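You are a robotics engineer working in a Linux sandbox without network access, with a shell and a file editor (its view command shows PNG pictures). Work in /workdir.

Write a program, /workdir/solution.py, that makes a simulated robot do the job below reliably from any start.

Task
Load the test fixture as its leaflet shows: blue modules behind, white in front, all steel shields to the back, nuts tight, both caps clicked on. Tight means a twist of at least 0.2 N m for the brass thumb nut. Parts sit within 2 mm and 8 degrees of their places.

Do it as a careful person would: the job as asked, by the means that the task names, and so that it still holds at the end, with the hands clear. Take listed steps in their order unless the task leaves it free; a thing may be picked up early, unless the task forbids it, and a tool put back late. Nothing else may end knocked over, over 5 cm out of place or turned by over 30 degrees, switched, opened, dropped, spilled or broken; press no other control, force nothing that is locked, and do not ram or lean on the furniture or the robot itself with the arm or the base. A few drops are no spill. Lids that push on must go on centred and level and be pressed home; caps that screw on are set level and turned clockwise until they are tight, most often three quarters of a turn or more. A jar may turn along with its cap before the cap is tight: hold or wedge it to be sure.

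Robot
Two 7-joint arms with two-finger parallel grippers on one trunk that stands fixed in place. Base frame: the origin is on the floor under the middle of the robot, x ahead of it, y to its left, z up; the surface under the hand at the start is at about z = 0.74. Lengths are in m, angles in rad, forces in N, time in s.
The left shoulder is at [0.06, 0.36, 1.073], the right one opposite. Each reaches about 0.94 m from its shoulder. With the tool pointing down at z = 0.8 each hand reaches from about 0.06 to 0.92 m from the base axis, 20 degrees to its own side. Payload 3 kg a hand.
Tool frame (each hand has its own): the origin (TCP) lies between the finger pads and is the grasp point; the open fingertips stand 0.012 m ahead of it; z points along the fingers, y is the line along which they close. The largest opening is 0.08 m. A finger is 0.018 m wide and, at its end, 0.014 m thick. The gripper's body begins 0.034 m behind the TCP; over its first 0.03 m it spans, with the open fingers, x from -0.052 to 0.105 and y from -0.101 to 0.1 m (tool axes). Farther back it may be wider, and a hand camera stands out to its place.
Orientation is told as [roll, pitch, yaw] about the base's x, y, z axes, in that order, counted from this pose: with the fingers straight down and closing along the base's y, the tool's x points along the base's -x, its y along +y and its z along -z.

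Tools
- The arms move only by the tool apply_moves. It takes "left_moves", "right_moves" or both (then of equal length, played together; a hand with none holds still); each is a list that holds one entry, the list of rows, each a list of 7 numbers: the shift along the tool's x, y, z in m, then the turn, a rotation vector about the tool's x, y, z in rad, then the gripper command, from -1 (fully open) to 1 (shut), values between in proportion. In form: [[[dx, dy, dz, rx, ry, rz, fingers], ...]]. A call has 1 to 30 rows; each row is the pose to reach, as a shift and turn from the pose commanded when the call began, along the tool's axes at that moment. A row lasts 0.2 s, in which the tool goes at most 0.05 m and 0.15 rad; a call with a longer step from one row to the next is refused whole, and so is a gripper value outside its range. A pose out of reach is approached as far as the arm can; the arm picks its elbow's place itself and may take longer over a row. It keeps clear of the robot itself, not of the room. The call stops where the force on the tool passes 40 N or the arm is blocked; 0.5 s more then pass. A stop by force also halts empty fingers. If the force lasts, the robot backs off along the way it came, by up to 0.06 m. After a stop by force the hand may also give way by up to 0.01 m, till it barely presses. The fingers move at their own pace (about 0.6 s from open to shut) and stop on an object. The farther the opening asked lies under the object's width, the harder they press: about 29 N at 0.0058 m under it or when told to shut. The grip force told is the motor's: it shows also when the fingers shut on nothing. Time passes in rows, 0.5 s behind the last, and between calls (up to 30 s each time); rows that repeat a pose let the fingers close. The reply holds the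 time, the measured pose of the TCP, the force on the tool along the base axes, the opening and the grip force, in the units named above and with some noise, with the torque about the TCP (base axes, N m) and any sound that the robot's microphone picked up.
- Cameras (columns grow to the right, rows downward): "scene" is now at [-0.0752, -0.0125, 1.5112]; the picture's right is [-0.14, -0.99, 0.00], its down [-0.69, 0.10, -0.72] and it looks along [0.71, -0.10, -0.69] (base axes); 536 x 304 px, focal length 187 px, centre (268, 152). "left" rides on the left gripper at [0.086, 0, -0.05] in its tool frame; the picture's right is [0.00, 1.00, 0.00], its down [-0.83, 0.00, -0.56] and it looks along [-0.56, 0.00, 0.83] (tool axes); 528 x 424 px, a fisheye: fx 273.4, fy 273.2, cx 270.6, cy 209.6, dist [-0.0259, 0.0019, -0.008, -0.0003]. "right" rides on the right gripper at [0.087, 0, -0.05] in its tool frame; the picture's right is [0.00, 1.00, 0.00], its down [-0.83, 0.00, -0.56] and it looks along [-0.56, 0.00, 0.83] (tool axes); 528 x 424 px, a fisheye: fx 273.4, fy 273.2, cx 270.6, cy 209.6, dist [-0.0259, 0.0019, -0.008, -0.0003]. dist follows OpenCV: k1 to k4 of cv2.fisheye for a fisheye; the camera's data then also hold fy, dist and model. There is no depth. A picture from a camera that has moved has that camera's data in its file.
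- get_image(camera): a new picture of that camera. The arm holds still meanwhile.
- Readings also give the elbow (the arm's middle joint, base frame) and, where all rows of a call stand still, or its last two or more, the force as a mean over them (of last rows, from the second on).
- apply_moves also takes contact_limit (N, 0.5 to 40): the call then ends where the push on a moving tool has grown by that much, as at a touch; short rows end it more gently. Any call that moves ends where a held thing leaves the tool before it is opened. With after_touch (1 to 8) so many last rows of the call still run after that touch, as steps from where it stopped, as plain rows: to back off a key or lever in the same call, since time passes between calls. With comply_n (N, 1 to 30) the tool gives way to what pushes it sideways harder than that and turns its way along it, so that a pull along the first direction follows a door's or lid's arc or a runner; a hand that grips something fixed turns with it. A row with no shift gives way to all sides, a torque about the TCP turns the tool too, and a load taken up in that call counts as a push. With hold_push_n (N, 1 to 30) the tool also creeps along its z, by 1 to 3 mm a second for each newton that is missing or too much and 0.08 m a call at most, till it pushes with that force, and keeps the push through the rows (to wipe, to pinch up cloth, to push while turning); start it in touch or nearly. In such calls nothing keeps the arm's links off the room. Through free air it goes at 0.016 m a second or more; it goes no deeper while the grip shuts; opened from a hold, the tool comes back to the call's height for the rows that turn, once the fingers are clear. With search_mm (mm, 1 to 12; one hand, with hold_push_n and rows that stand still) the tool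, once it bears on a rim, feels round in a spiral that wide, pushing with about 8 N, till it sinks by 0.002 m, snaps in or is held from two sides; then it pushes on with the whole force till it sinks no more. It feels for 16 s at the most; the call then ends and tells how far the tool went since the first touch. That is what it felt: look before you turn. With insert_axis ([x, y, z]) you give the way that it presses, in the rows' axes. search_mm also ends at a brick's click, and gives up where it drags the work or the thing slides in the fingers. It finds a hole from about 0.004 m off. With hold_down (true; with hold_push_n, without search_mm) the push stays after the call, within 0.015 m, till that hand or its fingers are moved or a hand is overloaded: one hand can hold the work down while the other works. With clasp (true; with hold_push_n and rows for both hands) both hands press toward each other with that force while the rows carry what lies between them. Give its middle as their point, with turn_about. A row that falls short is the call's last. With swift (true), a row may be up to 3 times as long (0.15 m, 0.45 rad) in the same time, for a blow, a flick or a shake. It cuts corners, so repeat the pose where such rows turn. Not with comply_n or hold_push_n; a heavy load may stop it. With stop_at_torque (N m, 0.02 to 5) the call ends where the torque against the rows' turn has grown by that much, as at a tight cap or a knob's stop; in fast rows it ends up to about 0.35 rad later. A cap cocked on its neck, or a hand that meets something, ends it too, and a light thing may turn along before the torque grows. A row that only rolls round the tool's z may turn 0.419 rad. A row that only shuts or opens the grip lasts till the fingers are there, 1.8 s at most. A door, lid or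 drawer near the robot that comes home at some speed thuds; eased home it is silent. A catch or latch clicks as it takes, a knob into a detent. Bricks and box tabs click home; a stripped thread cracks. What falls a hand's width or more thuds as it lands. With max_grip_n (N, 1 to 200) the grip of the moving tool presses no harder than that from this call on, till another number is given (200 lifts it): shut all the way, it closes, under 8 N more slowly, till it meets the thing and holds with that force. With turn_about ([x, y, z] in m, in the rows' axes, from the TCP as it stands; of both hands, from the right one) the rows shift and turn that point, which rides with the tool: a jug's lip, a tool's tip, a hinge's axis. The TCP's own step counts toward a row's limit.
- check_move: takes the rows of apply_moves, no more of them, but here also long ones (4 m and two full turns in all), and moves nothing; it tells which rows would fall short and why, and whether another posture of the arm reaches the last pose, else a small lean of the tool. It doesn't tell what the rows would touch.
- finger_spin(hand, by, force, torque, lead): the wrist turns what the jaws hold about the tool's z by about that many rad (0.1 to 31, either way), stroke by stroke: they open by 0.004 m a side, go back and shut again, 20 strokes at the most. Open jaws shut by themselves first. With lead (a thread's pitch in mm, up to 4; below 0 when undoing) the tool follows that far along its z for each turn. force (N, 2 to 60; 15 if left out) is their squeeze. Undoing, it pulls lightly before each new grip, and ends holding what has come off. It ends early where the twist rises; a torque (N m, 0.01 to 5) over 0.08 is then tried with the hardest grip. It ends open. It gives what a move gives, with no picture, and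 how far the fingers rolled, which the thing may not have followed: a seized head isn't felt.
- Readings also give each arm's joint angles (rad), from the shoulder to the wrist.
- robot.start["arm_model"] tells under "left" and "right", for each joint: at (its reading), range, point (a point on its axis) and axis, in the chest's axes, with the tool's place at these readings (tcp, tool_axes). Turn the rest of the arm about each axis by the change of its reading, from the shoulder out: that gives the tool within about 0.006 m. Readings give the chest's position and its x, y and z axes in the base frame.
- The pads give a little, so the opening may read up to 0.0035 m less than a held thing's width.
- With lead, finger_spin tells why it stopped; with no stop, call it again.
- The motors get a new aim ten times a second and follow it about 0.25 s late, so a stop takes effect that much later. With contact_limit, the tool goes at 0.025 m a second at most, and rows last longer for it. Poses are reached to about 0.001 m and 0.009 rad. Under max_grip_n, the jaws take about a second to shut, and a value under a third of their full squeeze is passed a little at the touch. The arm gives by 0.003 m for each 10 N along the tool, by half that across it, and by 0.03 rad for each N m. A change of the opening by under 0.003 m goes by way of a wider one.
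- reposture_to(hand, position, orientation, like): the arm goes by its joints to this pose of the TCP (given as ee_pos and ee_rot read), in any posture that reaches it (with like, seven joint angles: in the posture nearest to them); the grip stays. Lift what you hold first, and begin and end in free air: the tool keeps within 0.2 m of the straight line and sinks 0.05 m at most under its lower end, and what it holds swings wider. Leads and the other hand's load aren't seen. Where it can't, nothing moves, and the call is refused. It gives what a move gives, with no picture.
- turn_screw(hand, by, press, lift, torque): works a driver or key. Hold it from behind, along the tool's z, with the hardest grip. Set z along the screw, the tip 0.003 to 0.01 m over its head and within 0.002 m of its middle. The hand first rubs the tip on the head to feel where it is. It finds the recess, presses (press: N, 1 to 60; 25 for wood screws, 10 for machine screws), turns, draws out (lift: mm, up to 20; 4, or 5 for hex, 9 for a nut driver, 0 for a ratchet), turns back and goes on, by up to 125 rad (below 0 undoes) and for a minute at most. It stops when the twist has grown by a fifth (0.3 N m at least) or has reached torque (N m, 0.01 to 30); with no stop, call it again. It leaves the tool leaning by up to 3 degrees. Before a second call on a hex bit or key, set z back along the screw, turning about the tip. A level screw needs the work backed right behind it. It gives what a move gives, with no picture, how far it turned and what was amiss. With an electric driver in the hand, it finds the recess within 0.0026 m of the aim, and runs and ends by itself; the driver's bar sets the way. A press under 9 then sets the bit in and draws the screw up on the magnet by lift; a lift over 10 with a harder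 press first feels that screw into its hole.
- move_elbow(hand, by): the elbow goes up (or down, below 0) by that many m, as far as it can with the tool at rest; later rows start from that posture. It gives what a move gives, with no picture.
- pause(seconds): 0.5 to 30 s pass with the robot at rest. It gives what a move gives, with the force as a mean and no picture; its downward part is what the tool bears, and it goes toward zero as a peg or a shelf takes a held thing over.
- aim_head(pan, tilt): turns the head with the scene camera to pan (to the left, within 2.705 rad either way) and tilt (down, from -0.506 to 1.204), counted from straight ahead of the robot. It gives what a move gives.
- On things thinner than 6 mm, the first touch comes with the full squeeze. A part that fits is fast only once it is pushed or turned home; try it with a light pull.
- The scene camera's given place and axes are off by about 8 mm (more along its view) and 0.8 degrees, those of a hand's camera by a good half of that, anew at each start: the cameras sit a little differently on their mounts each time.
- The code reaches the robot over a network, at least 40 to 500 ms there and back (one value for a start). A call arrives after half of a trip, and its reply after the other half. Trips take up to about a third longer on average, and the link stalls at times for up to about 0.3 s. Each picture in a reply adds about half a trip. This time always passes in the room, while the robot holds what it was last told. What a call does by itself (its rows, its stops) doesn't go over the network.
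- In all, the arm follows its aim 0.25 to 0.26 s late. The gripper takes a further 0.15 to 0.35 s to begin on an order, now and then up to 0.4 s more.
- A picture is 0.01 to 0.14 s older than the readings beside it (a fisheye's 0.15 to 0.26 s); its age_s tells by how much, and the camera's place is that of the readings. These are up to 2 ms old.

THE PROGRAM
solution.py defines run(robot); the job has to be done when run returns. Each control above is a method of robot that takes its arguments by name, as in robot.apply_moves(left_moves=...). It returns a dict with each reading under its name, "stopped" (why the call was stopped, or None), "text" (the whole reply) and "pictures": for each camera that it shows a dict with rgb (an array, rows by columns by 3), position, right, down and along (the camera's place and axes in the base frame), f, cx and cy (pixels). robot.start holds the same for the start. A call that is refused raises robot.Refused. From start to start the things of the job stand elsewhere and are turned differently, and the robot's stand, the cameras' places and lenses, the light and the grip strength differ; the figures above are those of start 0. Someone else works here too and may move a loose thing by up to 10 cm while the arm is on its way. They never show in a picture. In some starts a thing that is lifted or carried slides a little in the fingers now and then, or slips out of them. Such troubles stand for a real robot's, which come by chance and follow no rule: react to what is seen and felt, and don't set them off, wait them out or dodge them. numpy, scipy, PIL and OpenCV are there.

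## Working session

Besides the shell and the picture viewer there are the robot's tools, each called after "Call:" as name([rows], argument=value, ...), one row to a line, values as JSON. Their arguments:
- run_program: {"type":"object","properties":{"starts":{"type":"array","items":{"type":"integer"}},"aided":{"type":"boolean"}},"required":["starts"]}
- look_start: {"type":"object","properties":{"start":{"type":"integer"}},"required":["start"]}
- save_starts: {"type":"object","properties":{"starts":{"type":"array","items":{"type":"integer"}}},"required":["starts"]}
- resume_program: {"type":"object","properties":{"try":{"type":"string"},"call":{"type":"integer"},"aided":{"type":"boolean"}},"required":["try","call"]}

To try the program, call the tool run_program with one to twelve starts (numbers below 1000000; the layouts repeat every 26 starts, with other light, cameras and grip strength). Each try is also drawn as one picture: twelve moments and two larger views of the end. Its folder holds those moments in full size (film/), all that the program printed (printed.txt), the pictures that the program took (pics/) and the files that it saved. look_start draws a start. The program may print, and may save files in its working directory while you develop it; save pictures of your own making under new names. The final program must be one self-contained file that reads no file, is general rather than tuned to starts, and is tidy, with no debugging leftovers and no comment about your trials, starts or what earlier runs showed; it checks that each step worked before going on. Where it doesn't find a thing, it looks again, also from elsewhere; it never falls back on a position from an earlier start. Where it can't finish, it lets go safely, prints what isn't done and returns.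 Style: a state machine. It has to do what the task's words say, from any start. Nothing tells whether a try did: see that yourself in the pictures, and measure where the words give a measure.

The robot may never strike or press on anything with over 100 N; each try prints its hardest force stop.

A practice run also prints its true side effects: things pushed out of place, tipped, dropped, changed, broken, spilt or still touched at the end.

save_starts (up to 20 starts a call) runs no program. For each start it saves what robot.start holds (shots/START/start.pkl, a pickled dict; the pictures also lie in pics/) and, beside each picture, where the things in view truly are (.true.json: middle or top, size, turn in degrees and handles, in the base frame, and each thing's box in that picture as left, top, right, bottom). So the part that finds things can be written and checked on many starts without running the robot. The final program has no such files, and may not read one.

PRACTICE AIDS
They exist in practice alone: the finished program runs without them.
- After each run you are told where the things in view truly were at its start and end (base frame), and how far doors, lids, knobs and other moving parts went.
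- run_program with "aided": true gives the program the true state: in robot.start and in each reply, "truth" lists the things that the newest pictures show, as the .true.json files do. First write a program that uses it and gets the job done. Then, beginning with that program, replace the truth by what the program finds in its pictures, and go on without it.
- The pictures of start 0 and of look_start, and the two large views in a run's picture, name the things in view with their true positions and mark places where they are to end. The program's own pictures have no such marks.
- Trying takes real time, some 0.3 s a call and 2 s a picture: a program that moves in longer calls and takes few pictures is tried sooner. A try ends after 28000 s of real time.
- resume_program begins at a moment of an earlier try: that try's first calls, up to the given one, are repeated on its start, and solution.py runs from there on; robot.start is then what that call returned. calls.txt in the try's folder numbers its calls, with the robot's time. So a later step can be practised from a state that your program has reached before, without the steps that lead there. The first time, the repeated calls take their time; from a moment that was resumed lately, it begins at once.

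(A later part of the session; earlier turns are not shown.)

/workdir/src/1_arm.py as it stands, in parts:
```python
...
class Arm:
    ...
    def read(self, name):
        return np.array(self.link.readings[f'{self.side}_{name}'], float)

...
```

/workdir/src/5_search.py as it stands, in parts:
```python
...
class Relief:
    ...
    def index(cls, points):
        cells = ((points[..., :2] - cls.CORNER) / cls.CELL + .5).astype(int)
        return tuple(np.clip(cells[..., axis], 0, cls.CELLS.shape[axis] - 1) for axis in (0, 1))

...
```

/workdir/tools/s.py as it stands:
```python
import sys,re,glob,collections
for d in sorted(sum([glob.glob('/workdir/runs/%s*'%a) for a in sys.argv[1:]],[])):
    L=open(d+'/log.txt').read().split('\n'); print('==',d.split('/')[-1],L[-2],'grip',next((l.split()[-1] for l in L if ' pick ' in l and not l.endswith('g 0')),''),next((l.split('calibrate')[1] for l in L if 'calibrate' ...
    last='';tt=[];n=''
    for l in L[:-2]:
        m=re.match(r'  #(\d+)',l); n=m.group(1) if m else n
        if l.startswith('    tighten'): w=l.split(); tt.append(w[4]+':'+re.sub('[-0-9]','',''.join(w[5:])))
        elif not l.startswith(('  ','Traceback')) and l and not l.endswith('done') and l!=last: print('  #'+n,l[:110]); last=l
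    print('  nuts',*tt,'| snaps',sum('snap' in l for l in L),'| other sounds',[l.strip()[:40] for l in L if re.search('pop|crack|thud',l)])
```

Call:
run_program(starts=[104,105,106,107,108,109,110,111,112,113,114,115])

```text
start 104: the program ran to its end; ended at 1105 s after 498 calls; force stops 0; side effects: none; picture: runs/035_start104/film.png
truly, at the start (base frame, m): nest bar middle [0.898, -0.29, 0.749], turned -91.0 degrees; contact bar middle [0.727, -0.381, 0.746], turned -93.0 degrees; blue sensor module middle [0.861, 0.316, 0.748], turned -99.0 degrees; blue sensor module middle [0.854, 0.275, 0.748], turned -99.0 degrees; blue sensor module middle [0.847, 0.235, 0.748], turned -99.0 degrees; blue sensor module middle [0.84, 0.194, 0.748], turned -99.0 degrees; blue sensor module middle [0.834, 0.154, 0.748], turned -99.0 degrees; nest bar middle [0.81, -0.394, 0.749], turned -100.0 degrees; contact bar middle [0.638, -0.344, 0.746], turned -96.0 degrees; white sensor module middle [0.809, 0.324, 0.748], turned 81.0 degrees; white sensor module middle [0.803, 0.284, 0.748], turned 81.0 degrees; white sensor module middle [0.796, 0.243, 0.748], turned 81.0 degrees; white sensor module middle [0.789, 0.203, 0.748], turned 81.0 degrees; white sensor module middle [0.782, 0.162, 0.748], turned 81.0 degrees; brass thumb nut middle [0.618, 0.29, 0.747], turned -90.0 degrees; brass thumb nut middle [0.592, 0.151, 0.747], turned -123.0 degrees
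truly, at the end (base frame, m): nest bar middle [0.898, -0.29, 0.749], turned -91.0 degrees; contact bar middle [0.727, -0.381, 0.746], turned -93.0 degrees; blue sensor module middle [0.861, 0.316, 0.748], turned -99.0 degrees; blue sensor module middle [0.854, 0.275, 0.748], turned -99.0 degrees; blue sensor module middle [0.847, 0.235, 0.748], turned -99.0 degrees; blue sensor module middle [0.84, 0.194, 0.748], turned -99.0 degrees; blue sensor module middle [0.834, 0.154, 0.748], turned -99.0 degrees; nest bar middle [0.849, -0.05, 0.763], turned -90.0 degrees; contact bar middle [0.85, -0.05, 0.777], turned -90.0 degrees; white sensor module middle [0.809, 0.324, 0.748], turned 81.0 degrees; white sensor module middle [0.803, 0.284, 0.748], turned 81.0 degrees; white sensor module middle [0.796, 0.243, 0.748], turned 81.0 degrees; white sensor module middle [0.789, 0.203, 0.748], turned 81.0 degrees; white sensor module middle [0.782, 0.162, 0.748], turned 81.0 degrees; brass thumb nut middle [0.618, 0.29, 0.747], turned -90.0 degrees; brass thumb nut middle [0.592, 0.151, 0.747], turned -123.0 degrees

start 105: the program ran to its end; ended at 1022 s after 505 calls; force stops 1, the hardest at 40 N; side effects: none; picture: runs/035_start105/film.png
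truly, at the start (base frame, m): nest bar middle [0.901, -0.251, 0.749], turned -91.0 degrees; contact bar middle [0.743, -0.383, 0.746], turned -98.0 degrees; blue sensor module middle [0.841, 0.377, 0.748], turned -96.0 degrees; blue sensor module middle [0.837, 0.336, 0.748], turned -96.0 degrees; blue sensor module middle [0.832, 0.296, 0.748], turned -96.0 degrees; blue sensor module middle [0.828, 0.255, 0.748], turned -96.0 degrees; blue sensor module middle [0.824, 0.214, 0.748], turned -96.0 degrees; nest bar middle [0.828, -0.371, 0.749], turned -93.0 degrees; contact bar middle [0.676, -0.282, 0.746], turned -94.0 degrees; white sensor module middle [0.789, 0.382, 0.748], turned 84.0 degrees; white sensor module middle [0.785, 0.342, 0.748], turned 84.0 degrees; white sensor module middle [0.781, 0.301, 0.748], turned 84.0 degrees; white sensor module middle [0.776, 0.26, 0.748], turned 84.0 degrees; white sensor module middle [0.772, 0.219, 0.748], turned 84.0 degrees; brass thumb nut middle [0.592, 0.275, 0.747], turned -94.0 degrees; brass thumb nut middle [0.656, 0.146, 0.747], turned -55.0 degrees
truly, at the end (base frame, m): nest bar middle [0.901, -0.251, 0.749], turned -91.0 degrees; contact bar middle [0.85, -0.05, 0.777], turned -90.0 degrees; blue sensor module middle [0.841, 0.377, 0.748], turned -96.0 degrees; blue sensor module middle [0.837, 0.336, 0.748], turned -96.0 degrees; blue sensor module middle [0.832, 0.296, 0.748], turned -96.0 degrees; blue sensor module middle [0.828, 0.255, 0.748], turned -96.0 degrees; blue sensor module middle [0.824, 0.214, 0.748], turned -96.0 degrees; nest bar middle [0.849, -0.051, 0.763], turned -90.0 degrees; contact bar middle [0.676, -0.282, 0.746], turned -94.0 degrees; white sensor module middle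 [0.785, 0.342, 0.748], turned 84.0 degrees; white sensor module middle [0.781, 0.301, 0.748], turned 84.0 degrees; white sensor module middle [0.776, 0.26, 0.748], turned 84.0 degrees; white sensor module middle [0.772, 0.219, 0.748], turned 84.0 degrees; brass thumb nut middle [0.849, 0.071, 0.789], turned -148.0 degrees; brass thumb nut middle [0.745, 0.147, 0.747], turned -112.0 degrees; red coding cap middle [0.689, -0.089, 0.752], turned -91.0 degrees

start 106: the program ran to its end; ended at 955 s after 500 calls; force stops 0; side effects: none; picture: runs/035_start106/film.png
truly, at the start (base frame, m): nest bar middle [0.913, -0.402, 0.749], turned -84.0 degrees; contact bar middle [0.628, -0.356, 0.746], turned -94.0 degrees; blue sensor module middle [0.839, 0.366, 0.748], turned -95.0 degrees; blue sensor module middle [0.835, 0.325, 0.748], turned -95.0 degrees; blue sensor module middle [0.831, 0.285, 0.748], turned -95.0 degrees; blue sensor module middle [0.827, 0.244, 0.748], turned -95.0 degrees; blue sensor module middle [0.823, 0.203, 0.748], turned -95.0 degrees; nest bar middle [0.802, -0.36, 0.749], turned -84.0 degrees; contact bar middle [0.698, -0.337, 0.746], turned -89.0 degrees; white sensor module middle [0.787, 0.371, 0.748], turned 85.0 degrees; white sensor module middle [0.783, 0.33, 0.748], turned 85.0 degrees; white sensor module middle [0.779, 0.29, 0.748], turned 85.0 degrees; white sensor module middle [0.775, 0.249, 0.748], turned 85.0 degrees; white sensor module middle [0.772, 0.208, 0.748], turned 85.0 degrees; brass thumb nut middle [0.588, 0.235, 0.747], turned -86.0 degrees; brass thumb nut middle [0.651, 0.229, 0.747], turned -114.0 degrees
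truly, at the end (base frame, m): nest bar middle [0.913, -0.402, 0.749], turned -84.0 degrees; contact bar middle [0.628, -0.356, 0.746], turned -94.0 degrees; blue sensor module middle [0.839, 0.366, 0.748], turned -95.0 degrees; blue sensor module middle [0.835, 0.325, 0.748], turned -95.0 degrees; blue sensor module middle [0.831, 0.285, 0.748], turned -95.0 degrees; blue sensor module middle [0.827, 0.244, 0.748], turned -95.0 degrees; blue sensor module middle [0.823, 0.203, 0.748], turned -95.0 degrees; nest bar middle [0.849, -0.051, 0.763], turned -90.0 degrees; contact bar middle [0.85, -0.051, 0.777], turned -90.0 degrees; white sensor module middle [0.783, 0.33, 0.748], turned 85.0 degrees; white sensor module middle [0.779, 0.29, 0.748], turned 85.0 degrees; white sensor module middle [0.775, 0.249, 0.748], turned 85.0 degrees; white sensor module middle [0.772, 0.208, 0.748], turned 85.0 degrees; brass thumb nut middle [0.849, 0.071, 0.789], turned -173.0 degrees; brass thumb nut middle [0.651, 0.229, 0.747], turned -114.0 degrees; brass thumb nut middle [0.617, 0.141, 0.747], turned -102.0 degrees

start 107: the program ran to its end; ended at 989 s after 501 calls; force stops 3, the hardest at 40 N; side effects: none; picture: runs/035_start107/film.png
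truly, at the start (base frame, m): nest bar middle [0.897, -0.356, 0.749], turned -83.0 degrees; contact bar middle [0.742, -0.394, 0.746], turned -95.0 degrees; blue sensor module middle [0.814, 0.301, 0.748], turned -88.0 degrees; blue sensor module middle [0.815, 0.26, 0.748], turned -88.0 degrees; blue sensor module middle [0.816, 0.219, 0.748], turned -88.0 degrees; blue sensor module middle [0.817, 0.178, 0.748], turned -88.0 degrees; blue sensor module middle [0.818, 0.137, 0.748], turned -88.0 degrees; nest bar middle [0.813, -0.336, 0.749], turned -96.0 degrees; contact bar middle [0.588, -0.34, 0.746], turned -93.0 degrees; white sensor module middle [0.762, 0.299, 0.748], turned 92.0 degrees; white sensor module middle [0.763, 0.258, 0.748], turned 92.0 degrees; white sensor module middle [0.764, 0.217, 0.748], turned 92.0 degrees; white sensor module middle [0.765, 0.176, 0.748], turned 92.0 degrees; white sensor module middle [0.766, 0.135, 0.748], turned 92.0 degrees; brass thumb nut middle [0.595, 0.315, 0.747], turned -54.0 degrees; brass thumb nut middle [0.69, 0.311, 0.747], turned -105.0 degrees
truly, at the end (base frame, m): nest bar middle [0.897, -0.356, 0.749], turned -83.0 degrees; contact bar middle [0.85, -0.05, 0.777], turned -90.0 degrees; blue sensor module middle [0.814, 0.301, 0.748], turned -88.0 degrees; blue sensor module middle [0.815, 0.26, 0.748], turned -88.0 degrees; blue sensor module middle [0.816, 0.219, 0.748], turned -88.0 degrees; blue sensor module middle [0.817, 0.178, 0.748], turned -88.0 degrees; blue sensor module middle [0.818, 0.137, 0.748], turned -88.0 degrees; nest bar middle [0.848, -0.05, 0.763], turned -90.0 degrees; contact bar middle [0.588, -0.34, 0.746], turned -93.0 degrees; white sensor module middle [0.763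, 0.258, 0.748], turned 92.0 degrees; white sensor module middle [0.764, 0.217, 0.748], turned 92.0 degrees; white sensor module middle [0.765, 0.176, 0.748], turned 92.0 degrees; white sensor module middle [0.766, 0.135, 0.748], turned 92.0 degrees; brass thumb nut middle [0.849, 0.071, 0.789], turned -112.0 degrees; brass thumb nut middle [0.69, 0.311, 0.747], turned -105.0 degrees; brass thumb nut middle [0.63, 0.223, 0.747], turned -109.0 degrees

start 108: the program ran to its end; ended at 1091 s after 518 calls; force stops 2, the hardest at 40 N; side effects: none; picture: runs/035_start108/film.png
truly, at the start (base frame, m): nest bar middle [0.889, -0.384, 0.749], turned -92.0 degrees; contact bar middle [0.727, -0.342, 0.746], turned -86.0 degrees; blue sensor module middle [0.828, 0.321, 0.748], turned -90.0 degrees; blue sensor module middle [0.828, 0.28, 0.748], turned -90.0 degrees; blue sensor module middle [0.828, 0.239, 0.748], turned -90.0 degrees; blue sensor module middle [0.827, 0.198, 0.748], turned -90.0 degrees; blue sensor module middle [0.827, 0.157, 0.748], turned -90.0 degrees; nest bar middle [0.805, -0.353, 0.749], turned -94.0 degrees; contact bar middle [0.624, -0.289, 0.746], turned -71.0 degrees; white sensor module middle [0.776, 0.321, 0.748], turned 90.0 degrees; white sensor module middle [0.776, 0.28, 0.748], turned 90.0 degrees; white sensor module middle [0.776, 0.239, 0.748], turned 90.0 degrees; white sensor module middle [0.775, 0.198, 0.748], turned 90.0 degrees; white sensor module middle [0.775, 0.157, 0.748], turned 90.0 degrees; brass thumb nut middle [0.682, 0.375, 0.747], turned -89.0 degrees; brass thumb nut middle [0.649, 0.261, 0.747], turned -92.0 degrees
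truly, at the end (base frame, m): nest bar middle [0.889, -0.384, 0.749], turned -92.0 degrees; contact bar middle [0.849, -0.051, 0.777], turned 90.0 degrees; blue sensor module middle [0.828, 0.321, 0.748], turned -90.0 degrees; blue sensor module middle [0.828, 0.28, 0.748], turned -90.0 degrees; blue sensor module middle [0.828, 0.239, 0.748], turned -90.0 degrees; blue sensor module middle [0.827, 0.198, 0.748], turned -90.0 degrees; blue sensor module middle [0.827, 0.157, 0.748], turned -90.0 degrees; nest bar middle [0.85, -0.05, 0.763], turned -90.0 degrees; contact bar middle [0.624, -0.289, 0.746], turned -71.0 degrees; white sensor module middle [0.776, 0.321, 0.748], turned 90.0 degrees; white sensor module middle [0.776, 0.28, 0.748], turned 90.0 degrees; white sensor module middle [0.776, 0.239, 0.748], turned 90.0 degrees; white sensor module middle [0.775, 0.198, 0.748], turned 90.0 degrees; white sensor module middle [0.775, 0.157, 0.748], turned 90.0 degrees; brass thumb nut middle [0.849, 0.071, 0.789], turned 144.0 degrees; red coding cap middle [0.623, -0.063, 0.752], turned -122.0 degrees

start 109: the program ran to its end; ended at 1057 s after 504 calls; force stops 5, the hardest at 40 N; side effects: none; picture: runs/035_start109/film.png
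truly, at the start (base frame, m): nest bar middle [0.882, -0.387, 0.749], turned -90.0 degrees; contact bar middle [0.636, -0.316, 0.746], turned -93.0 degrees; blue sensor module middle [0.866, 0.347, 0.748], turned -107.0 degrees; blue sensor module middle [0.854, 0.308, 0.748], turned -107.0 degrees; blue sensor module middle [0.842, 0.269, 0.748], turned -107.0 degrees; blue sensor module middle [0.83, 0.229, 0.748], turned -107.0 degrees; blue sensor module middle [0.818, 0.19, 0.748], turned -107.0 degrees; nest bar middle [0.804, -0.394, 0.749], turned -81.0 degrees; contact bar middle [0.682, -0.303, 0.746], turned -90.0 degrees; white sensor module middle [0.817, 0.362, 0.748], turned 73.0 degrees; white sensor module middle [0.805, 0.323, 0.748], turned 73.0 degrees; white sensor module middle [0.793, 0.284, 0.748], turned 73.0 degrees; white sensor module middle [0.781, 0.245, 0.748], turned 73.0 degrees; white sensor module middle [0.768, 0.205, 0.748], turned 73.0 degrees; brass thumb nut middle [0.594, 0.321, 0.747], turned -107.0 degrees; brass thumb nut middle [0.669, 0.252, 0.747], turned -124.0 degrees
truly, at the end (base frame, m): nest bar middle [0.882, -0.387, 0.749], turned -90.0 degrees; contact bar middle [0.636, -0.316, 0.746], turned -93.0 degrees; blue sensor module middle [0.866, 0.347, 0.748], turned -107.0 degrees; blue sensor module middle [0.854, 0.308, 0.748], turned -107.0 degrees; blue sensor module middle [0.842, 0.269, 0.748], turned -107.0 degrees; blue sensor module middle [0.83, 0.229, 0.748], turned -107.0 degrees; blue sensor module middle [0.818, 0.19, 0.748], turned -107.0 degrees; nest bar middle [0.848, -0.051, 0.763], turned -90.0 degrees; contact bar middle [0.849, -0.051, 0.777], turned -90.0 degrees; white sensor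 module middle [0.817, 0.362, 0.748], turned 73.0 degrees; white sensor module middle [0.805, 0.323, 0.748], turned 73.0 degrees; white sensor module middle [0.793, 0.284, 0.748], turned 73.0 degrees; white sensor module middle [0.781, 0.245, 0.748], turned 73.0 degrees; white sensor module middle [0.768, 0.205, 0.748], turned 73.0 degrees; brass thumb nut middle [0.849, 0.071, 0.789], turned 79.0 degrees; blue t-shirt middle [0.655, 0.754, 0.755], its own corners (two of the hem, then the upper outer ends) [[0.94, 0.835, 0.742], [0.948, 0.794, 0.755], [0.603, 0.929, 0.752], [0.598, 0.928, 0.741]], the middle of its top edge [0.499, 0.774, 0.752], 31% lying open

start 110: the program ran to its end; ended at 944 s after 505 calls; force stops 0; side effects: none; picture: runs/035_start110/film.png
truly, at the start (base frame, m): nest bar middle [0.883, -0.403, 0.749], turned -87.0 degrees; contact bar middle [0.731, -0.368, 0.746], turned -84.0 degrees; blue sensor module middle [0.84, 0.378, 0.748], turned -91.0 degrees; blue sensor module middle [0.839, 0.337, 0.748], turned -91.0 degrees; blue sensor module middle [0.838, 0.296, 0.748], turned -91.0 degrees; blue sensor module middle [0.837, 0.255, 0.748], turned -91.0 degrees; blue sensor module middle [0.837, 0.214, 0.748], turned -91.0 degrees; nest bar middle [0.81, -0.389, 0.749], turned -97.0 degrees; contact bar middle [0.628, -0.349, 0.746], turned -73.0 degrees; white sensor module middle [0.788, 0.379, 0.748], turned 89.0 degrees; white sensor module middle [0.787, 0.338, 0.748], turned 89.0 degrees; white sensor module middle [0.786, 0.297, 0.748], turned 89.0 degrees; white sensor module middle [0.785, 0.256, 0.748], turned 89.0 degrees; white sensor module middle [0.785, 0.215, 0.748], turned 89.0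 degrees; brass thumb nut middle [0.686, 0.357, 0.747], turned -79.0 degrees; brass thumb nut middle [0.652, 0.158, 0.747], turned -108.0 degrees
truly, at the end (base frame, m): nest bar middle [0.883, -0.403, 0.749], turned -87.0 degrees; contact bar middle [0.85, -0.051, 0.777], turned -90.0 degrees; blue sensor module middle [0.84, 0.378, 0.748], turned -91.0 degrees; blue sensor module middle [0.839, 0.337, 0.748], turned -91.0 degrees; blue sensor module middle [0.838, 0.296, 0.748], turned -91.0 degrees; blue sensor module middle [0.837, 0.255, 0.748], turned -91.0 degrees; blue sensor module middle [0.837, 0.214, 0.748], turned -91.0 degrees; nest bar middle [0.85, -0.051, 0.763], turned -90.0 degrees; contact bar middle [0.628, -0.349, 0.746], turned -73.0 degrees; white sensor module middle [0.787, 0.338, 0.748], turned 89.0 degrees; white sensor module middle [0.786, 0.297, 0.748], turned 89.0 degrees; white sensor module middle [0.785, 0.256, 0.748], turned 89.0 degrees; white sensor module middle [0.785, 0.215, 0.748], turned 89.0 degrees; brass thumb nut middle [0.849, 0.071, 0.789], turned -130.0 degrees; brass thumb nut middle [0.793, 0.123, 0.747], turned -83.0 degrees; red coding cap middle [0.666, -0.098, 0.752], turned -99.0 degrees

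start 111: the program ran to its end; ended at 944 s after 529 calls; force stops 2, the hardest at 40 N; side effects: none; picture: runs/035_start111/film.png
truly, at the start (base frame, m): nest bar middle [0.934, -0.345, 0.749], turned -67.0 degrees; contact bar middle [0.729, -0.358, 0.746], turned -94.0 degrees; blue sensor module middle [0.829, 0.343, 0.748], turned -91.0 degrees; blue sensor module middle [0.828, 0.302, 0.748], turned -91.0 degrees; blue sensor module middle [0.827, 0.261, 0.748], turned -91.0 degrees; blue sensor module middle [0.826, 0.22, 0.748], turned -91.0 degrees; blue sensor module middle [0.825, 0.179, 0.748], turned -91.0 degrees; nest bar middle [0.787, -0.361, 0.749], turned -89.0 degrees; contact bar middle [0.673, -0.321, 0.746], turned -94.0 degrees; white sensor module middle [0.777, 0.344, 0.748], turned 89.0 degrees; white sensor module middle [0.776, 0.303, 0.748], turned 89.0 degrees; white sensor module middle [0.775, 0.262, 0.748], turned 89.0 degrees; white sensor module middle [0.774, 0.221, 0.748], turned 89.0 degrees; white sensor module middle [0.773, 0.18, 0.748], turned 89.0 degrees; brass thumb nut middle [0.633, 0.25, 0.747], turned -114.0 degrees; brass thumb nut middle [0.645, 0.298, 0.747], turned -80.0 degrees
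truly, at the end (base frame, m): nest bar middle [0.934, -0.345, 0.749], turned -67.0 degrees; contact bar middle [0.85, -0.051, 0.777], turned -90.0 degrees; blue sensor module middle [0.829, 0.343, 0.748], turned -91.0 degrees; blue sensor module middle [0.828, 0.302, 0.748], turned -91.0 degrees; blue sensor module middle [0.827, 0.261, 0.748], turned -91.0 degrees; blue sensor module middle [0.826, 0.22, 0.748], turned -91.0 degrees; blue sensor module middle [0.825, 0.179, 0.748], turned -91.0 degrees; nest bar middle [0.849, -0.051, 0.763], turned -90.0 degrees; contact bar middle [0.673, -0.321, 0.746], turned -94.0 degrees; white sensor module middle [0.776, 0.303, 0.748], turned 89.0 degrees; white sensor module middle [0.775, 0.262, 0.748], turned 89.0 degrees; white sensor module middle [0.774, 0.221, 0.748], turned 89.0 degrees; white sensor module middle [0.773, 0.18, 0.748], turned 89.0 degrees; brass thumb nut middle [0.633, 0.25, 0.747], turned -114.0 degrees; brass thumb nut middle [0.849, 0.071, 0.789], turned -136.0 degrees; brass thumb nut middle [0.695, 0.221, 0.747], turned -51.0 degrees

start 112: the program ran to its end; ended at 1004 s after 529 calls; force stops 0; side effects: none; picture: runs/035_start112/film.png
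truly, at the start (base frame, m): nest bar middle [0.882, -0.338, 0.749], turned -88.0 degrees; contact bar middle [0.755, -0.341, 0.746], turned -94.0 degrees; blue sensor module middle [0.82, 0.376, 0.748], turned -84.0 degrees; blue sensor module middle [0.824, 0.335, 0.748], turned -84.0 degrees; blue sensor module middle [0.829, 0.294, 0.748], turned -84.0 degrees; blue sensor module middle [0.833, 0.254, 0.748], turned -84.0 degrees; blue sensor module middle [0.838, 0.213, 0.748], turned -84.0 degrees; nest bar middle [0.817, -0.369, 0.749], turned -92.0 degrees; contact bar middle [0.682, -0.402, 0.746], turned -77.0 degrees; white sensor module middle [0.768, 0.37, 0.748], turned 96.0 degrees; white sensor module middle [0.773, 0.33, 0.748], turned 96.0 degrees; white sensor module middle [0.777, 0.289, 0.748], turned 96.0 degrees; white sensor module middle [0.781, 0.248, 0.748], turned 96.0 degrees; white sensor module middle [0.786, 0.207, 0.748], turned 96.0 degrees; brass thumb nut middle [0.59, 0.251, 0.747], turned -77.0 degrees; brass thumb nut middle [0.653, 0.251, 0.747], turned -82.0 degrees
truly, at the end (base frame, m): nest bar middle [0.882, -0.338, 0.749], turned -88.0 degrees; contact bar middle [0.85, -0.051, 0.777], turned -90.0 degrees; blue sensor module middle [0.82, 0.376, 0.748], turned -84.0 degrees; blue sensor module middle [0.824, 0.335, 0.748], turned -84.0 degrees; blue sensor module middle [0.829, 0.294, 0.748], turned -84.0 degrees; blue sensor module middle [0.833, 0.254, 0.748], turned -84.0 degrees; blue sensor module middle [0.838, 0.213, 0.748], turned -84.0 degrees; nest bar middle [0.849, -0.05, 0.763], turned -90.0 degrees; contact bar middle [0.682, -0.402, 0.746], turned -77.0 degrees; white sensor module middle [0.773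, 0.33, 0.748], turned 96.0 degrees; white sensor module middle [0.777, 0.289, 0.748], turned 96.0 degrees; white sensor module middle [0.781, 0.248, 0.748], turned 96.0 degrees; white sensor module middle [0.786, 0.207, 0.748], turned 96.0 degrees; brass thumb nut middle [0.748, 0.119, 0.747], turned -95.0 degrees; brass thumb nut middle [0.849, 0.072, 0.789], turned -130.0 degrees; blue t-shirt middle [0.655, 0.754, 0.755], its own corners (two of the hem, then the upper outer ends) [[0.939, 0.835, 0.742], [0.948, 0.795, 0.755], [0.602, 0.93, 0.752], [0.598, 0.928, 0.741]], the middle of its top edge [0.499, 0.774, 0.752], 31% lying open

start 113: the program ran to its end; ended at 902 s after 500 calls; force stops 2, the hardest at 40 N; side effects: none; picture: runs/035_start113/film.png
truly, at the start (base frame, m): nest bar middle [0.895, -0.4, 0.749], turned -96.0 degrees; contact bar middle [0.739, -0.378, 0.746], turned -92.0 degrees; blue sensor module middle [0.86, 0.353, 0.748], turned -98.0 degrees; blue sensor module middle [0.855, 0.312, 0.748], turned -98.0 degrees; blue sensor module middle [0.849, 0.271, 0.748], turned -98.0 degrees; blue sensor module middle [0.844, 0.231, 0.748], turned -98.0 degrees; blue sensor module middle [0.839, 0.19, 0.748], turned -98.0 degrees; nest bar middle [0.788, -0.356, 0.749], turned -89.0 degrees; contact bar middle [0.591, -0.322, 0.746], turned -88.0 degrees; white sensor module middle [0.809, 0.359, 0.748], turned 82.0 degrees; white sensor module middle [0.803, 0.319, 0.748], turned 82.0 degrees; white sensor module middle [0.798, 0.278, 0.748], turned 82.0 degrees; white sensor module middle [0.792, 0.237, 0.748], turned 82.0 degrees; white sensor module middle [0.787, 0.197, 0.748], turned 82.0 degrees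; brass thumb nut middle [0.611, 0.315, 0.747], turned -97.0 degrees; brass thumb nut middle [0.633, 0.171, 0.747], turned -122.0 degrees
truly, at the end (base frame, m): nest bar middle [0.895, -0.4, 0.749], turned -96.0 degrees; contact bar middle [0.849, -0.05, 0.777], turned -90.0 degrees; blue sensor module middle [0.86, 0.353, 0.748], turned -98.0 degrees; blue sensor module middle [0.855, 0.312, 0.748], turned -98.0 degrees; blue sensor module middle [0.849, 0.271, 0.748], turned -98.0 degrees; blue sensor module middle [0.844, 0.231, 0.748], turned -98.0 degrees; blue sensor module middle [0.839, 0.19, 0.748], turned -98.0 degrees; nest bar middle [0.85, -0.051, 0.763], turned -90.0 degrees; contact bar middle [0.591, -0.322, 0.746], turned -88.0 degrees; white sensor module middle [0.809, 0.359, 0.748], turned 82.0 degrees; white sensor module middle [0.803, 0.319, 0.748], turned 82.0 degrees; white sensor module middle [0.798, 0.278, 0.748], turned 82.0 degrees; white sensor module middle [0.792, 0.237, 0.748], turned 82.0 degrees; white sensor module middle [0.787, 0.197, 0.748], turned 82.0 degrees; brass thumb nut middle [0.849, 0.072, 0.789], turned -152.0 degrees; red coding cap middle [0.62, -0.14, 0.752], turned -99.0 degrees

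start 114: the program ran to its end; ended at 988 s after 498 calls; force stops 1, the hardest at 40 N; side effects: none; picture: runs/035_start114/film.png
truly, at the start (base frame, m): nest bar middle [0.936, -0.371, 0.749], turned -107.0 degrees; contact bar middle [0.728, -0.395, 0.746], turned -85.0 degrees; blue sensor module middle [0.844, 0.306, 0.748], turned -98.0 degrees; blue sensor module middle [0.839, 0.266, 0.748], turned -98.0 degrees; blue sensor module middle [0.833, 0.225, 0.748], turned -98.0 degrees; blue sensor module middle [0.828, 0.184, 0.748], turned -98.0 degrees; blue sensor module middle [0.822, 0.144, 0.748], turned -98.0 degrees; nest bar middle [0.819, -0.388, 0.749], turned -91.0 degrees; contact bar middle [0.626, -0.378, 0.746], turned -75.0 degrees; white sensor module middle [0.793, 0.313, 0.748], turned 82.0 degrees; white sensor module middle [0.787, 0.273, 0.748], turned 82.0 degrees; white sensor module middle [0.782, 0.232, 0.748], turned 82.0 degrees; white sensor module middle [0.776, 0.191, 0.748], turned 82.0 degrees; white sensor module middle [0.771, 0.151, 0.748], turned 82.0 degrees; brass thumb nut middle [0.688, 0.319, 0.747], turned -96.0 degrees; brass thumb nut middle [0.644, 0.142, 0.747], turned -84.0 degrees
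truly, at the end (base frame, m): nest bar middle [0.936, -0.371, 0.749], turned -107.0 degrees; contact bar middle [0.85, -0.051, 0.777], turned -90.0 degrees; blue sensor module middle [0.844, 0.306, 0.748], turned -98.0 degrees; blue sensor module middle [0.839, 0.266, 0.748], turned -98.0 degrees; blue sensor module middle [0.833, 0.225, 0.748], turned -98.0 degrees; blue sensor module middle [0.828, 0.184, 0.748], turned -98.0 degrees; blue sensor module middle [0.822, 0.144, 0.748], turned -98.0 degrees; nest bar middle [0.85, -0.051, 0.763], turned -90.0 degrees; contact bar middle [0.626, -0.378, 0.746], turned -75.0 degrees; white sensor module middle [0.793, 0.313, 0.748], turned 82.0 degrees; white sensor module middle [0.787, 0.273, 0.748], turned 82.0 degrees; white sensor module middle [0.782, 0.232, 0.748], turned 82.0 degrees; white sensor module middle [0.776, 0.191, 0.748], turned 82.0 degrees; white sensor module middle [0.771, 0.151, 0.748], turned 82.0 degrees; brass thumb nut middle [0.849, 0.071, 0.789], turned -107.0 degrees; red coding cap middle [0.668, -0.197, 0.752], turned -77.0 degrees

start 115: the program ran to its end; ended at 938 s after 501 calls; force stops 1, the hardest at 40 N; side effects: none; picture: runs/035_start115/film.png
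truly, at the start (base frame, m): nest bar middle [0.881, -0.394, 0.749], turned -95.0 degrees; contact bar middle [0.639, -0.366, 0.746], turned -90.0 degrees; blue sensor module middle [0.833, 0.344, 0.748], turned -76.0 degrees; blue sensor module middle [0.843, 0.304, 0.748], turned -76.0 degrees; blue sensor module middle [0.852, 0.264, 0.748], turned -76.0 degrees; blue sensor module middle [0.862, 0.224, 0.748], turned -76.0 degrees; blue sensor module middle [0.871, 0.185, 0.748], turned -76.0 degrees; nest bar middle [0.798, -0.354, 0.749], turned -96.0 degrees; contact bar middle [0.678, -0.296, 0.746], turned -89.0 degrees; white sensor module middle [0.782, 0.332, 0.748], turned 104.0 degrees; white sensor module middle [0.792, 0.292, 0.748], turned 104.0 degrees; white sensor module middle [0.802, 0.252, 0.748], turned 104.0 degrees; white sensor module middle [0.811, 0.212, 0.748], turned 104.0 degrees; white sensor module middle [0.821, 0.172, 0.748], turned 104.0 degrees; brass thumb nut middle [0.626, 0.308, 0.747], turned -103.0 degrees; brass thumb nut middle [0.709, 0.277, 0.747], turned -96.0 degrees
truly, at the end (base frame, m): nest bar middle [0.881, -0.394, 0.749], turned -95.0 degrees; contact bar middle [0.848, -0.051, 0.777], turned -90.0 degrees; blue sensor module middle [0.833, 0.344, 0.748], turned -76.0 degrees; blue sensor module middle [0.843, 0.304, 0.748], turned -76.0 degrees; blue sensor module middle [0.852, 0.264, 0.748], turned -76.0 degrees; blue sensor module middle [0.862, 0.224, 0.748], turned -76.0 degrees; blue sensor module middle [0.871, 0.185, 0.748], turned -76.0 degrees; nest bar middle [0.849, -0.05, 0.763], turned -90.0 degrees; contact bar middle [0.678, -0.296, 0.746], turned -89.0 degrees; white sensor module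 middle [0.782, 0.332, 0.748], turned 104.0 degrees; white sensor module middle [0.792, 0.292, 0.748], turned 104.0 degrees; white sensor module middle [0.802, 0.252, 0.748], turned 104.0 degrees; white sensor module middle [0.811, 0.212, 0.748], turned 104.0 degrees; white sensor module middle [0.821, 0.172, 0.748], turned 104.0 degrees; brass thumb nut middle [0.849, 0.072, 0.789], turned -142.0 degrees; red coding cap middle [0.64, -0.12, 0.752], turned -74.0 degrees
```

```bash
cd /workdir; cat > /tmp/a.py <<'E'
import glob,re,numpy as np
for d in sorted(glob.glob('runs/03[45]_*')):
    L=open(d+'/log.txt').read(); g=re.findall(r' g (\d+)',L)[-1]; o=[]; last=None; tot=0
    for l in L.split('\n'):
        if l.startswith('PROBE'):
            v=np.array([[float(x) for x in re.split('[,/@]',t)[:3]] for t in l.split()[3:]]); k=np.arange(len(v))
            sl=slice(9,21); ph=-np.angle(((v[sl,2].mean()-v[sl,2])*np.exp(-2j*np.pi*k[sl]/12)).sum())/(2*np.pi)*36
            if last is not None: tot+=(ph-last+4)%36-4
            last=ph; o.append('adv %4.0f peak %2.0f'%(tot,np.sort(v[:,:2].mean(1))[-3:].mean()))
    tail=L[L.index('first'):]
    print(d[5:],'g',g,' | '.join(o),'stops',re.findall(r'row (\d) \(left hand\): the force',tail),re.findall(r'tighten.*',L)[0].split('r!')[-1].replace(' ',''))
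E
python3 /tmp/a.py; python3 tools/s.py 035 | grep -v -E "nuts|loaded" | cut -c1-160
```

```text
034_start44 g 21 adv    0 peak 14 | adv    8 peak 24 | adv   13 peak 17 | adv   25 peak 26 stops [] WWWWWWWWWWWWWWWWWW
034_start51 g 22 adv    0 peak 21 | adv    6 peak 19 | adv   11 peak 25 | adv   19 peak 22 stops ['3'] WWWWWWWWWWWWWWWWWW
035_start104 g 45 adv    0 peak 39 | adv    5 peak 36 | adv    9 peak 44 | adv   15 peak 47 stops [] WWWWWWWWWWWWWWW!WWW
035_start105 g 41 adv    0 peak 31 | adv    6 peak 28 | adv    9 peak 38 | adv   40 peak 37 stops ['3'] WWWWWWWWWWWWWWWWWW
035_start106 g 36 adv    0 peak 36 | adv    3 peak 33 | adv    9 peak 34 | adv   27 peak 35 stops [] WWWWWWWWWWWWWW!WWWW
035_start107 g 30 adv    0 peak 21 | adv    9 peak 27 | adv   12 peak 26 | adv   42 peak 28 stops ['2', '4', '4'] WWWWWWWWWWWWWWWWWW
035_start108 g 44 adv    0 peak 42 | adv   12 peak 41 | adv   16 peak 41 | adv   33 peak 36 stops ['2', '2'] WWWWWWWWWW!WWWWW!WW!W!
035_start109 g 45 adv    0 peak 50 | adv   14 peak 54 | adv   18 peak 50 | adv   21 peak 26 stops ['2', '3', '3', '2', '3'] WWWWWW!W!WWWWWW!W!WW!W!W
035_start110 g 21 adv    0 peak 20 | adv   11 peak 22 | adv   12 peak 24 | adv   16 peak 24 stops [] WWWWWWWWWWWWWWWWWW
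035_start111 g 37 adv    0 peak 34 | adv    4 peak 32 | adv   10 peak 37 | adv   33 peak 34 stops ['3', '3'] WWWWWWWWWWWWWWWWWW
035_start112 g 37 adv    0 peak 42 | adv    5 peak 37 | adv   10 peak 28 | adv   34 peak 36 stops [] W!WWWWWWWWWWWW!WWWWW
035_start113 g 41 adv    0 peak 40 | adv    6 peak 40 | adv    9 peak 31 | adv   25 peak 48 stops ['2', '2'] WWWWWWWWWWWWWWWWWW
035_start114 g 34 adv    0 peak 33 | adv    8 peak 29 | adv   12 peak 33 | adv   18 peak 38 stops ['3'] WWWWWWWWWWWWWWWWWW
035_start115 g 36 adv    0 peak 34 | adv    5 peak 38 | adv   10 peak 38 | adv   19 peak 36 stops ['3'] WWWWWWWWWWWWWWWWWW
== 035_start104 cpu 39 calls 498 grip 45  [732.3 -50.4 754.1] -0.4 picks 3 touch 1 retries 0
  #126 first nan
  #126 PROBE base -0.01 5,-0/24.7@nan 20,-1/25.2@nan 16,-3/25.2@nan 17,-2/24.7@nan 12,-17/24.6@nan -1,-5/24.7@nan -8,
  #126 W dz 0 nan nan nan nan nan nan
  #126 PROBE base -0.00 20,10/24.4@nan 32,12/24.5@nan 37,15/24.9@nan 11,24/24.9@nan 13,4/24.9@nan 21,4/24.9@nan 21,3/
  #126 W dz 0 nan nan nan nan nan nan
  #126 PROBE base 0.00 -6,4/24.2@nan 43,39/24.3@nan 47,46/24.2@nan 41,29/24.8@nan 38,16/24.9@nan 32,28/25.0@nan 25,6/
  #126 W dz -2 nan nan !nan nan nan nan
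  #126 PROBE base -0.01 -29,-29/24.4@nan 5,-2/24.0@nan 37,3/23.9@nan 40,41/24.0@nan 48,32/24.3@nan 41,22/24.5@nan 40,
== 035_start105 cpu 39 calls 505 grip 41  [732.5 -49.7 753.4] -0.3 picks 3 touch 4 retries 1
  #133 first nan
  #133 PROBE base 0.01 3,18/24.7@nan 30,26/24.8@nan 18,2/24.8@nan 17,17/24.8@nan 13,6/24.8@nan 8,2/25.1@nan 5,-21/24.
  #133 W dz 0 nan nan nan nan nan nan
  #133 PROBE base 0.00 -27,-16/24.1@nan 12,10/24.0@nan 31,14/24.1@nan 34,19/24.6@nan 34,-1/24.6@nan 23,5/24.9@nan 20,
  #133 W dz 0 nan nan nan nan nan nan
  #133 PROBE base 0.01 -15,-10/24.6@nan -10,-31/24.3@nan 3,5/24.1@nan 16,10/24.1@nan 33,35/24.3@nan 43,20/24.8@nan 33
  #133 W dz -2 nan nan nan nan nan nan
  #133 PROBE base 0.01 14,20/24.2@nan 49,25/24.3@nan 42,31/24.2@nan 17,24/24.8@nan 21,9/24.9@nan 27,19/25.2@nan 15,3/
== 035_start106 cpu 39 calls 500 grip 35  [733.7 -51.1 753.5] -1.2 picks 3 touch 2 retries 0
  #128 first nan
  #128 PROBE base -0.01 15,3/25.0@nan 28,0/25.1@nan 14,13/25.1@nan 7,-8/25.1@nan 7,-8/24.8@nan 2,-3/24.6@nan 6,-14/24
  #128 W dz 0 nan nan nan nan nan nan
  #128 PROBE base 0.00 3,10/23.9@nan 37,33/24.5@nan 42,27/24.5@nan 41,19/25.0@nan 33,11/24.9@nan 22,22/25.4@nan 14,4/
  #128 W dz 0 nan nan nan nan nan nan
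  #128 PROBE base -0.01 -10,-6/24.5@nan 20,5/24.4@nan 37,25/24.4@nan 43,31/24.5@nan 18,24/24.5@nan 31,14/25.0@nan 25,
  #128 W dz -2 nan !nan nan nan nan nan
  #128 PROBE base 0.00 20,6/24.9@nan 17,14/25.0@nan 15,9/25.1@nan 18,14/25.0@nan 10,6/25.0@nan -6,-5/25.0@nan -5,1/24
== 035_start107 cpu 40 calls 501 grip 30  [733.1 -50.2 753.3] -0.6 picks 3 touch 5 retries 0
  #129 first nan
  #129 PROBE base 0.03 -4,-3/25.0@nan 17,16/25.2@nan 19,19/25.3@nan 7,4/25.3@nan 8,-16/25.3@nan 2,2/25.2@nan -5,-18/2
  #129 W dz 0 nan nan nan nan nan nan
  #129 PROBE base -0.00 1,0/24.1@nan 34,20/24.1@nan 27,25/24.2@nan 31,17/24.7@nan 21,17/25.1@nan 17,18/25.0@nan 23,8/
  #129 W dz 0 nan nan nan nan nan nan
  #129 PROBE base -0.00 -2,-14/24.7@nan -16,-16/24.4@nan 26,0/24.4@nan 16,21/24.4@nan 36,17/24.3@nan 10,13/24.9@nan 2
  #129 W dz -2 nan nan nan nan nan nan
  #129 PROBE base -0.01 11,4/25.1@nan 22,14/25.0@nan 21,11/24.8@nan 12,17/24.8@nan 17,7/24.9@nan 11,14/24.9@nan 10,4/
== 035_start108 cpu 48 calls 518 grip 44  [733.6 -49.8 753.3] 0.0 picks 3 touch 4 retries 2
  #92 back contact bar: no hand can take the part where it lies
  #142 first nan
  #142 PROBE base -0.01 20,28/24.5@nan 36,29/24.5@nan 10,18/24.7@nan 27,15/24.8@nan 28,17/25.0@nan 19,-12/25.0@nan 25
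  #142 W dz 0 nan nan nan nan nan nan
  #142 PROBE base 0.02 -8,-10/24.9@nan 10,-5/24.7@nan -19,-21/24.2@nan 5,8/24.1@nan 37,34/24.1@nan 59,40/24.2@nan 35,
  #142 W dz 0 nan nan nan !nan nan nan
  #142 PROBE base -0.01 7,-0/24.9@nan 24,13/24.7@nan 4,-11/24.6@nan 10,-17/24.4@nan -4,-20/24.3@nan 26,14/24.2@nan 47
  #142 W dz -2 nan nan !nan nan !nan !nan
  #142 PROBE base 0.00 -5,5/24.2@nan 38,43/24.7@nan 36,2/24.8@nan 39,10/24.9@nan 15,16/25.2@nan 20,13/25.2@nan 15,15/
== 035_start109 cpu 41 calls 504 grip 45  [733.4 -50.1 753.3] -0.5 picks 3 touch 6 retries 0
  #128 first nan
  #128 PROBE base 0.00 -3,-9/25.3@nan 10,-11/25.3@nan 9,-14/24.9@nan 17,23/24.9@nan -8,-9/24.6@nan -13,-6/24.4@nan -3
  #128 W dz 0 nan nan nan nan nan !nan
  #128 PROBE base -0.00 -12,10/24.8@nan 16,4/24.6@nan 6,7/24.2@nan -17,-11/24.0@nan 45,0/24.0@nan 47,49/24.1@nan 68,3
  #128 W dz 0 !nan nan nan nan nan nan
  #128 PROBE base 0.01 -13,-14/25.0@nan 1,7/24.7@nan 23,-21/24.7@nan 9,-26/24.5@nan 3,-21/24.4@nan -18,12/24.3@nan 16
  #128 W dz -2 !nan !nan nan !nan !nan nan
  #128 PROBE base -0.00 1,25/24.8@nan 20,8/24.9@nan 27,7/24.9@nan 22,12/24.9@nan 23,7/24.9@nan 20,7/24.9@nan 26,16/24
== 035_start110 cpu 40 calls 505 grip 21  [732.3 -50.7 754. ] -0.3 picks 3 touch 1 retries 0
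  #128 first nan
  #128 PROBE base -0.02 -7,1/24.5@nan 25,12/24.5@nan 21,11/24.8@nan 27,12/24.9@nan 5,9/25.0@nan 21,2/25.0@nan 16,-3/2
  #128 W dz 0 nan nan nan nan nan nan
  #128 PROBE base -0.01 -2,0/25.2@nan -8,-8/25.2@nan 2,0/24.6@nan -2,-15/24.3@nan 23,6/24.3@nan 25,8/24.4@nan 15,15/2
  #128 W dz 0 nan nan nan nan nan nan
  #128 PROBE base 0.00 5,7/25.5@nan 10,-1/25.0@nan -1,-13/25.1@nan -9,-5/24.6@nan 1,-19/24.4@nan 20,13/24.4@nan 31,17
  #128 W dz -2 nan nan nan nan nan nan
  #128 PROBE base -0.00 -3,-8/25.4@nan 0,-3/25.4@nan 12,-1/24.9@nan 5,-4/24.8@nan -4,-8/25.1@nan -4,-16/24.8@nan 14,1
== 035_start111 cpu 36 calls 529 grip 37  [733.2 -51.2 753.9] -1.5 picks 3 touch 3 retries 0
  #128 first nan
  #128 PROBE base 0.00 -4,4/24.7@nan -6,2/24.0@nan 20,14/24.0@nan 17,3/24.0@nan 18,17/24.0@nan 27,10/24.0@nan 29,23/2
  #128 W dz 0 nan nan nan nan nan nan
  #128 PROBE base 0.01 24,12/24.6@nan 34,5/24.8@nan 33,8/25.0@nan 29,11/25.0@nan 28,2/25.1@nan 18,14/25.1@nan 9,-8/25
  #128 W dz 0 nan nan nan nan nan nan
  #128 PROBE base 0.01 -11,10/24.4@nan 26,44/24.3@nan 33,32/24.6@nan 35,35/24.8@nan 21,10/25.0@nan 32,1/25.0@nan 16,2
  #128 W dz -2 nan nan nan nan nan nan
  #128 PROBE base -0.01 16,2/25.1@nan 25,8/25.1@nan 26,-6/25.1@nan 11,5/25.1@nan 13,9/25.1@nan 4,4/24.6@nan 1,-21/24.
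== 035_start112 cpu 51 calls 529 grip 37  [733.1 -50.  753.9] 0.3 picks 4 touch 2 retries 0
  #93 back contact bar: the part seems to have been moved
  #95 back contact bar: the part lies elsewhere than it did
  #157 first nan
  #157 PROBE base -0.01 -4,-8/24.8@nan -2,-11/24.6@nan -9,-25/24.3@nan 26,-4/24.1@nan 32,5/24.1@nan 50,24/24.1@nan 57
  #157 W dz 0 !nan nan nan nan nan nan
  #157 PROBE base 0.00 9,1/24.8@nan 27,24/25.0@nan 27,33/25.1@nan 21,9/25.1@nan 5,7/24.8@nan 5,13/24.8@nan 4,-12/24.4
  #157 W dz 0 nan nan nan nan nan nan
  #157 PROBE base 0.01 -1,19/24.5@nan 26,19/24.8@nan 22,12/24.9@nan 31,13/25.2@nan 24,-7/25.1@nan 3,20/25.1@nan 4,-16
  #157 W dz -2 !nan nan nan nan nan nan
  #157 PROBE base -0.00 6,8/25.3@nan 22,20/25.3@nan 21,-6/25.2@nan 5,-16/24.6@nan 10,-6/24.4@nan -1,2/24.3@nan 32,22/
== 035_start113 cpu 39 calls 500 grip 40  [732.5 -50.  753.8] 0.7 picks 3 touch 2 retries 0
  #128 first nan
  #128 PROBE base -0.02 -9,-11/24.9@nan -1,-21/24.4@nan -13,-11/24.2@nan 33,30/24.1@nan 11,1/24.2@nan 54,27/24.2@nan 
  #128 W dz 0 nan nan nan nan nan nan
  #128 PROBE base -0.01 8,7/24.6@nan 25,12/24.6@nan 21,1/24.6@nan -7,-7/24.9@nan -17,-5/24.8@nan -3,-14/24.7@nan 10,-
  #128 W dz 0 nan nan nan nan nan nan
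  #128 PROBE base 0.00 15,11/24.9@nan 30,16/25.0@nan 27,20/25.0@nan -1,-1/25.0@nan -5,-7/24.9@nan -6,-15/25.0@nan -1,
  #128 W dz -2 nan nan nan nan nan nan
  #128 PROBE base 0.01 -19,-39/24.1@nan 12,23/24.0@nan 60,50/24.1@nan 36,32/24.2@nan 13,9/24.5@nan 38,14/24.7@nan 13,
== 035_start114 cpu 40 calls 498 grip 34  [732.4 -50.6 753.9] 0.5 picks 3 touch 2 retries 0
  #126 first nan
  #126 PROBE base -0.00 -5,0/23.9@nan 21,6/23.9@nan 5,15/23.9@nan 19,25/23.9@nan 28,10/24.1@nan 21,29/24.2@nan 40,22/
  #126 W dz 0 nan nan nan nan nan nan
  #126 PROBE base -0.01 15,3/25.1@nan 9,8/25.1@nan 10,0/25.1@nan 10,7/24.9@nan 7,-16/24.5@nan 4,-8/24.4@nan 1,6/24.0@
  #126 W dz 0 nan nan nan nan nan nan
  #126 PROBE base -0.00 -6,-1/25.3@nan 14,15/25.2@nan 25,-6/25.2@nan 20,20/25.2@nan 17,6/25.0@nan -9,1/24.9@nan 6,-5/
  #126 W dz -2 nan nan nan nan nan nan
  #126 PROBE base -0.02 4,20/24.7@nan 41,4/24.7@nan 26,26/24.8@nan 15,-3/25.4@nan 28,6/25.4@nan 20,9/25.4@nan 10,5/25
== 035_start115 cpu 39 calls 501 grip 35  [733.2 -49.9 753.8] 1.0 picks 3 touch 2 retries 0
  #128 first nan
  #128 PROBE base -0.00 -12,-12/24.2@nan 35,31/24.2@nan 35,38/24.4@nan 16,27/24.2@nan 29,3/24.5@nan 31,18/24.4@nan 39
  #128 W dz 0 nan nan nan nan nan nan
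  #128 PROBE base -0.01 -8,-15/25.0@nan 16,2/25.3@nan 5,-9/24.6@nan -1,-6/24.3@nan 8,-8/24.3@nan 39,5/24.3@nan 52,25/
  #128 W dz 0 nan nan nan nan nan nan
  #128 PROBE base -0.01 -8,-2/25.4@nan 14,-10/25.4@nan -7,1/25.4@nan -8,-23/24.8@nan -1,-19/24.5@nan 8,-13/24.2@nan 1
  #128 W dz -2 nan nan nan nan nan nan
  #128 PROBE base -0.00 7,28/24.7@nan 21,7/25.0@nan 22,4/25.1@nan 22,17/25.1@nan 19,8/25.2@nan 17,14/25.1@nan 10,-10/
```

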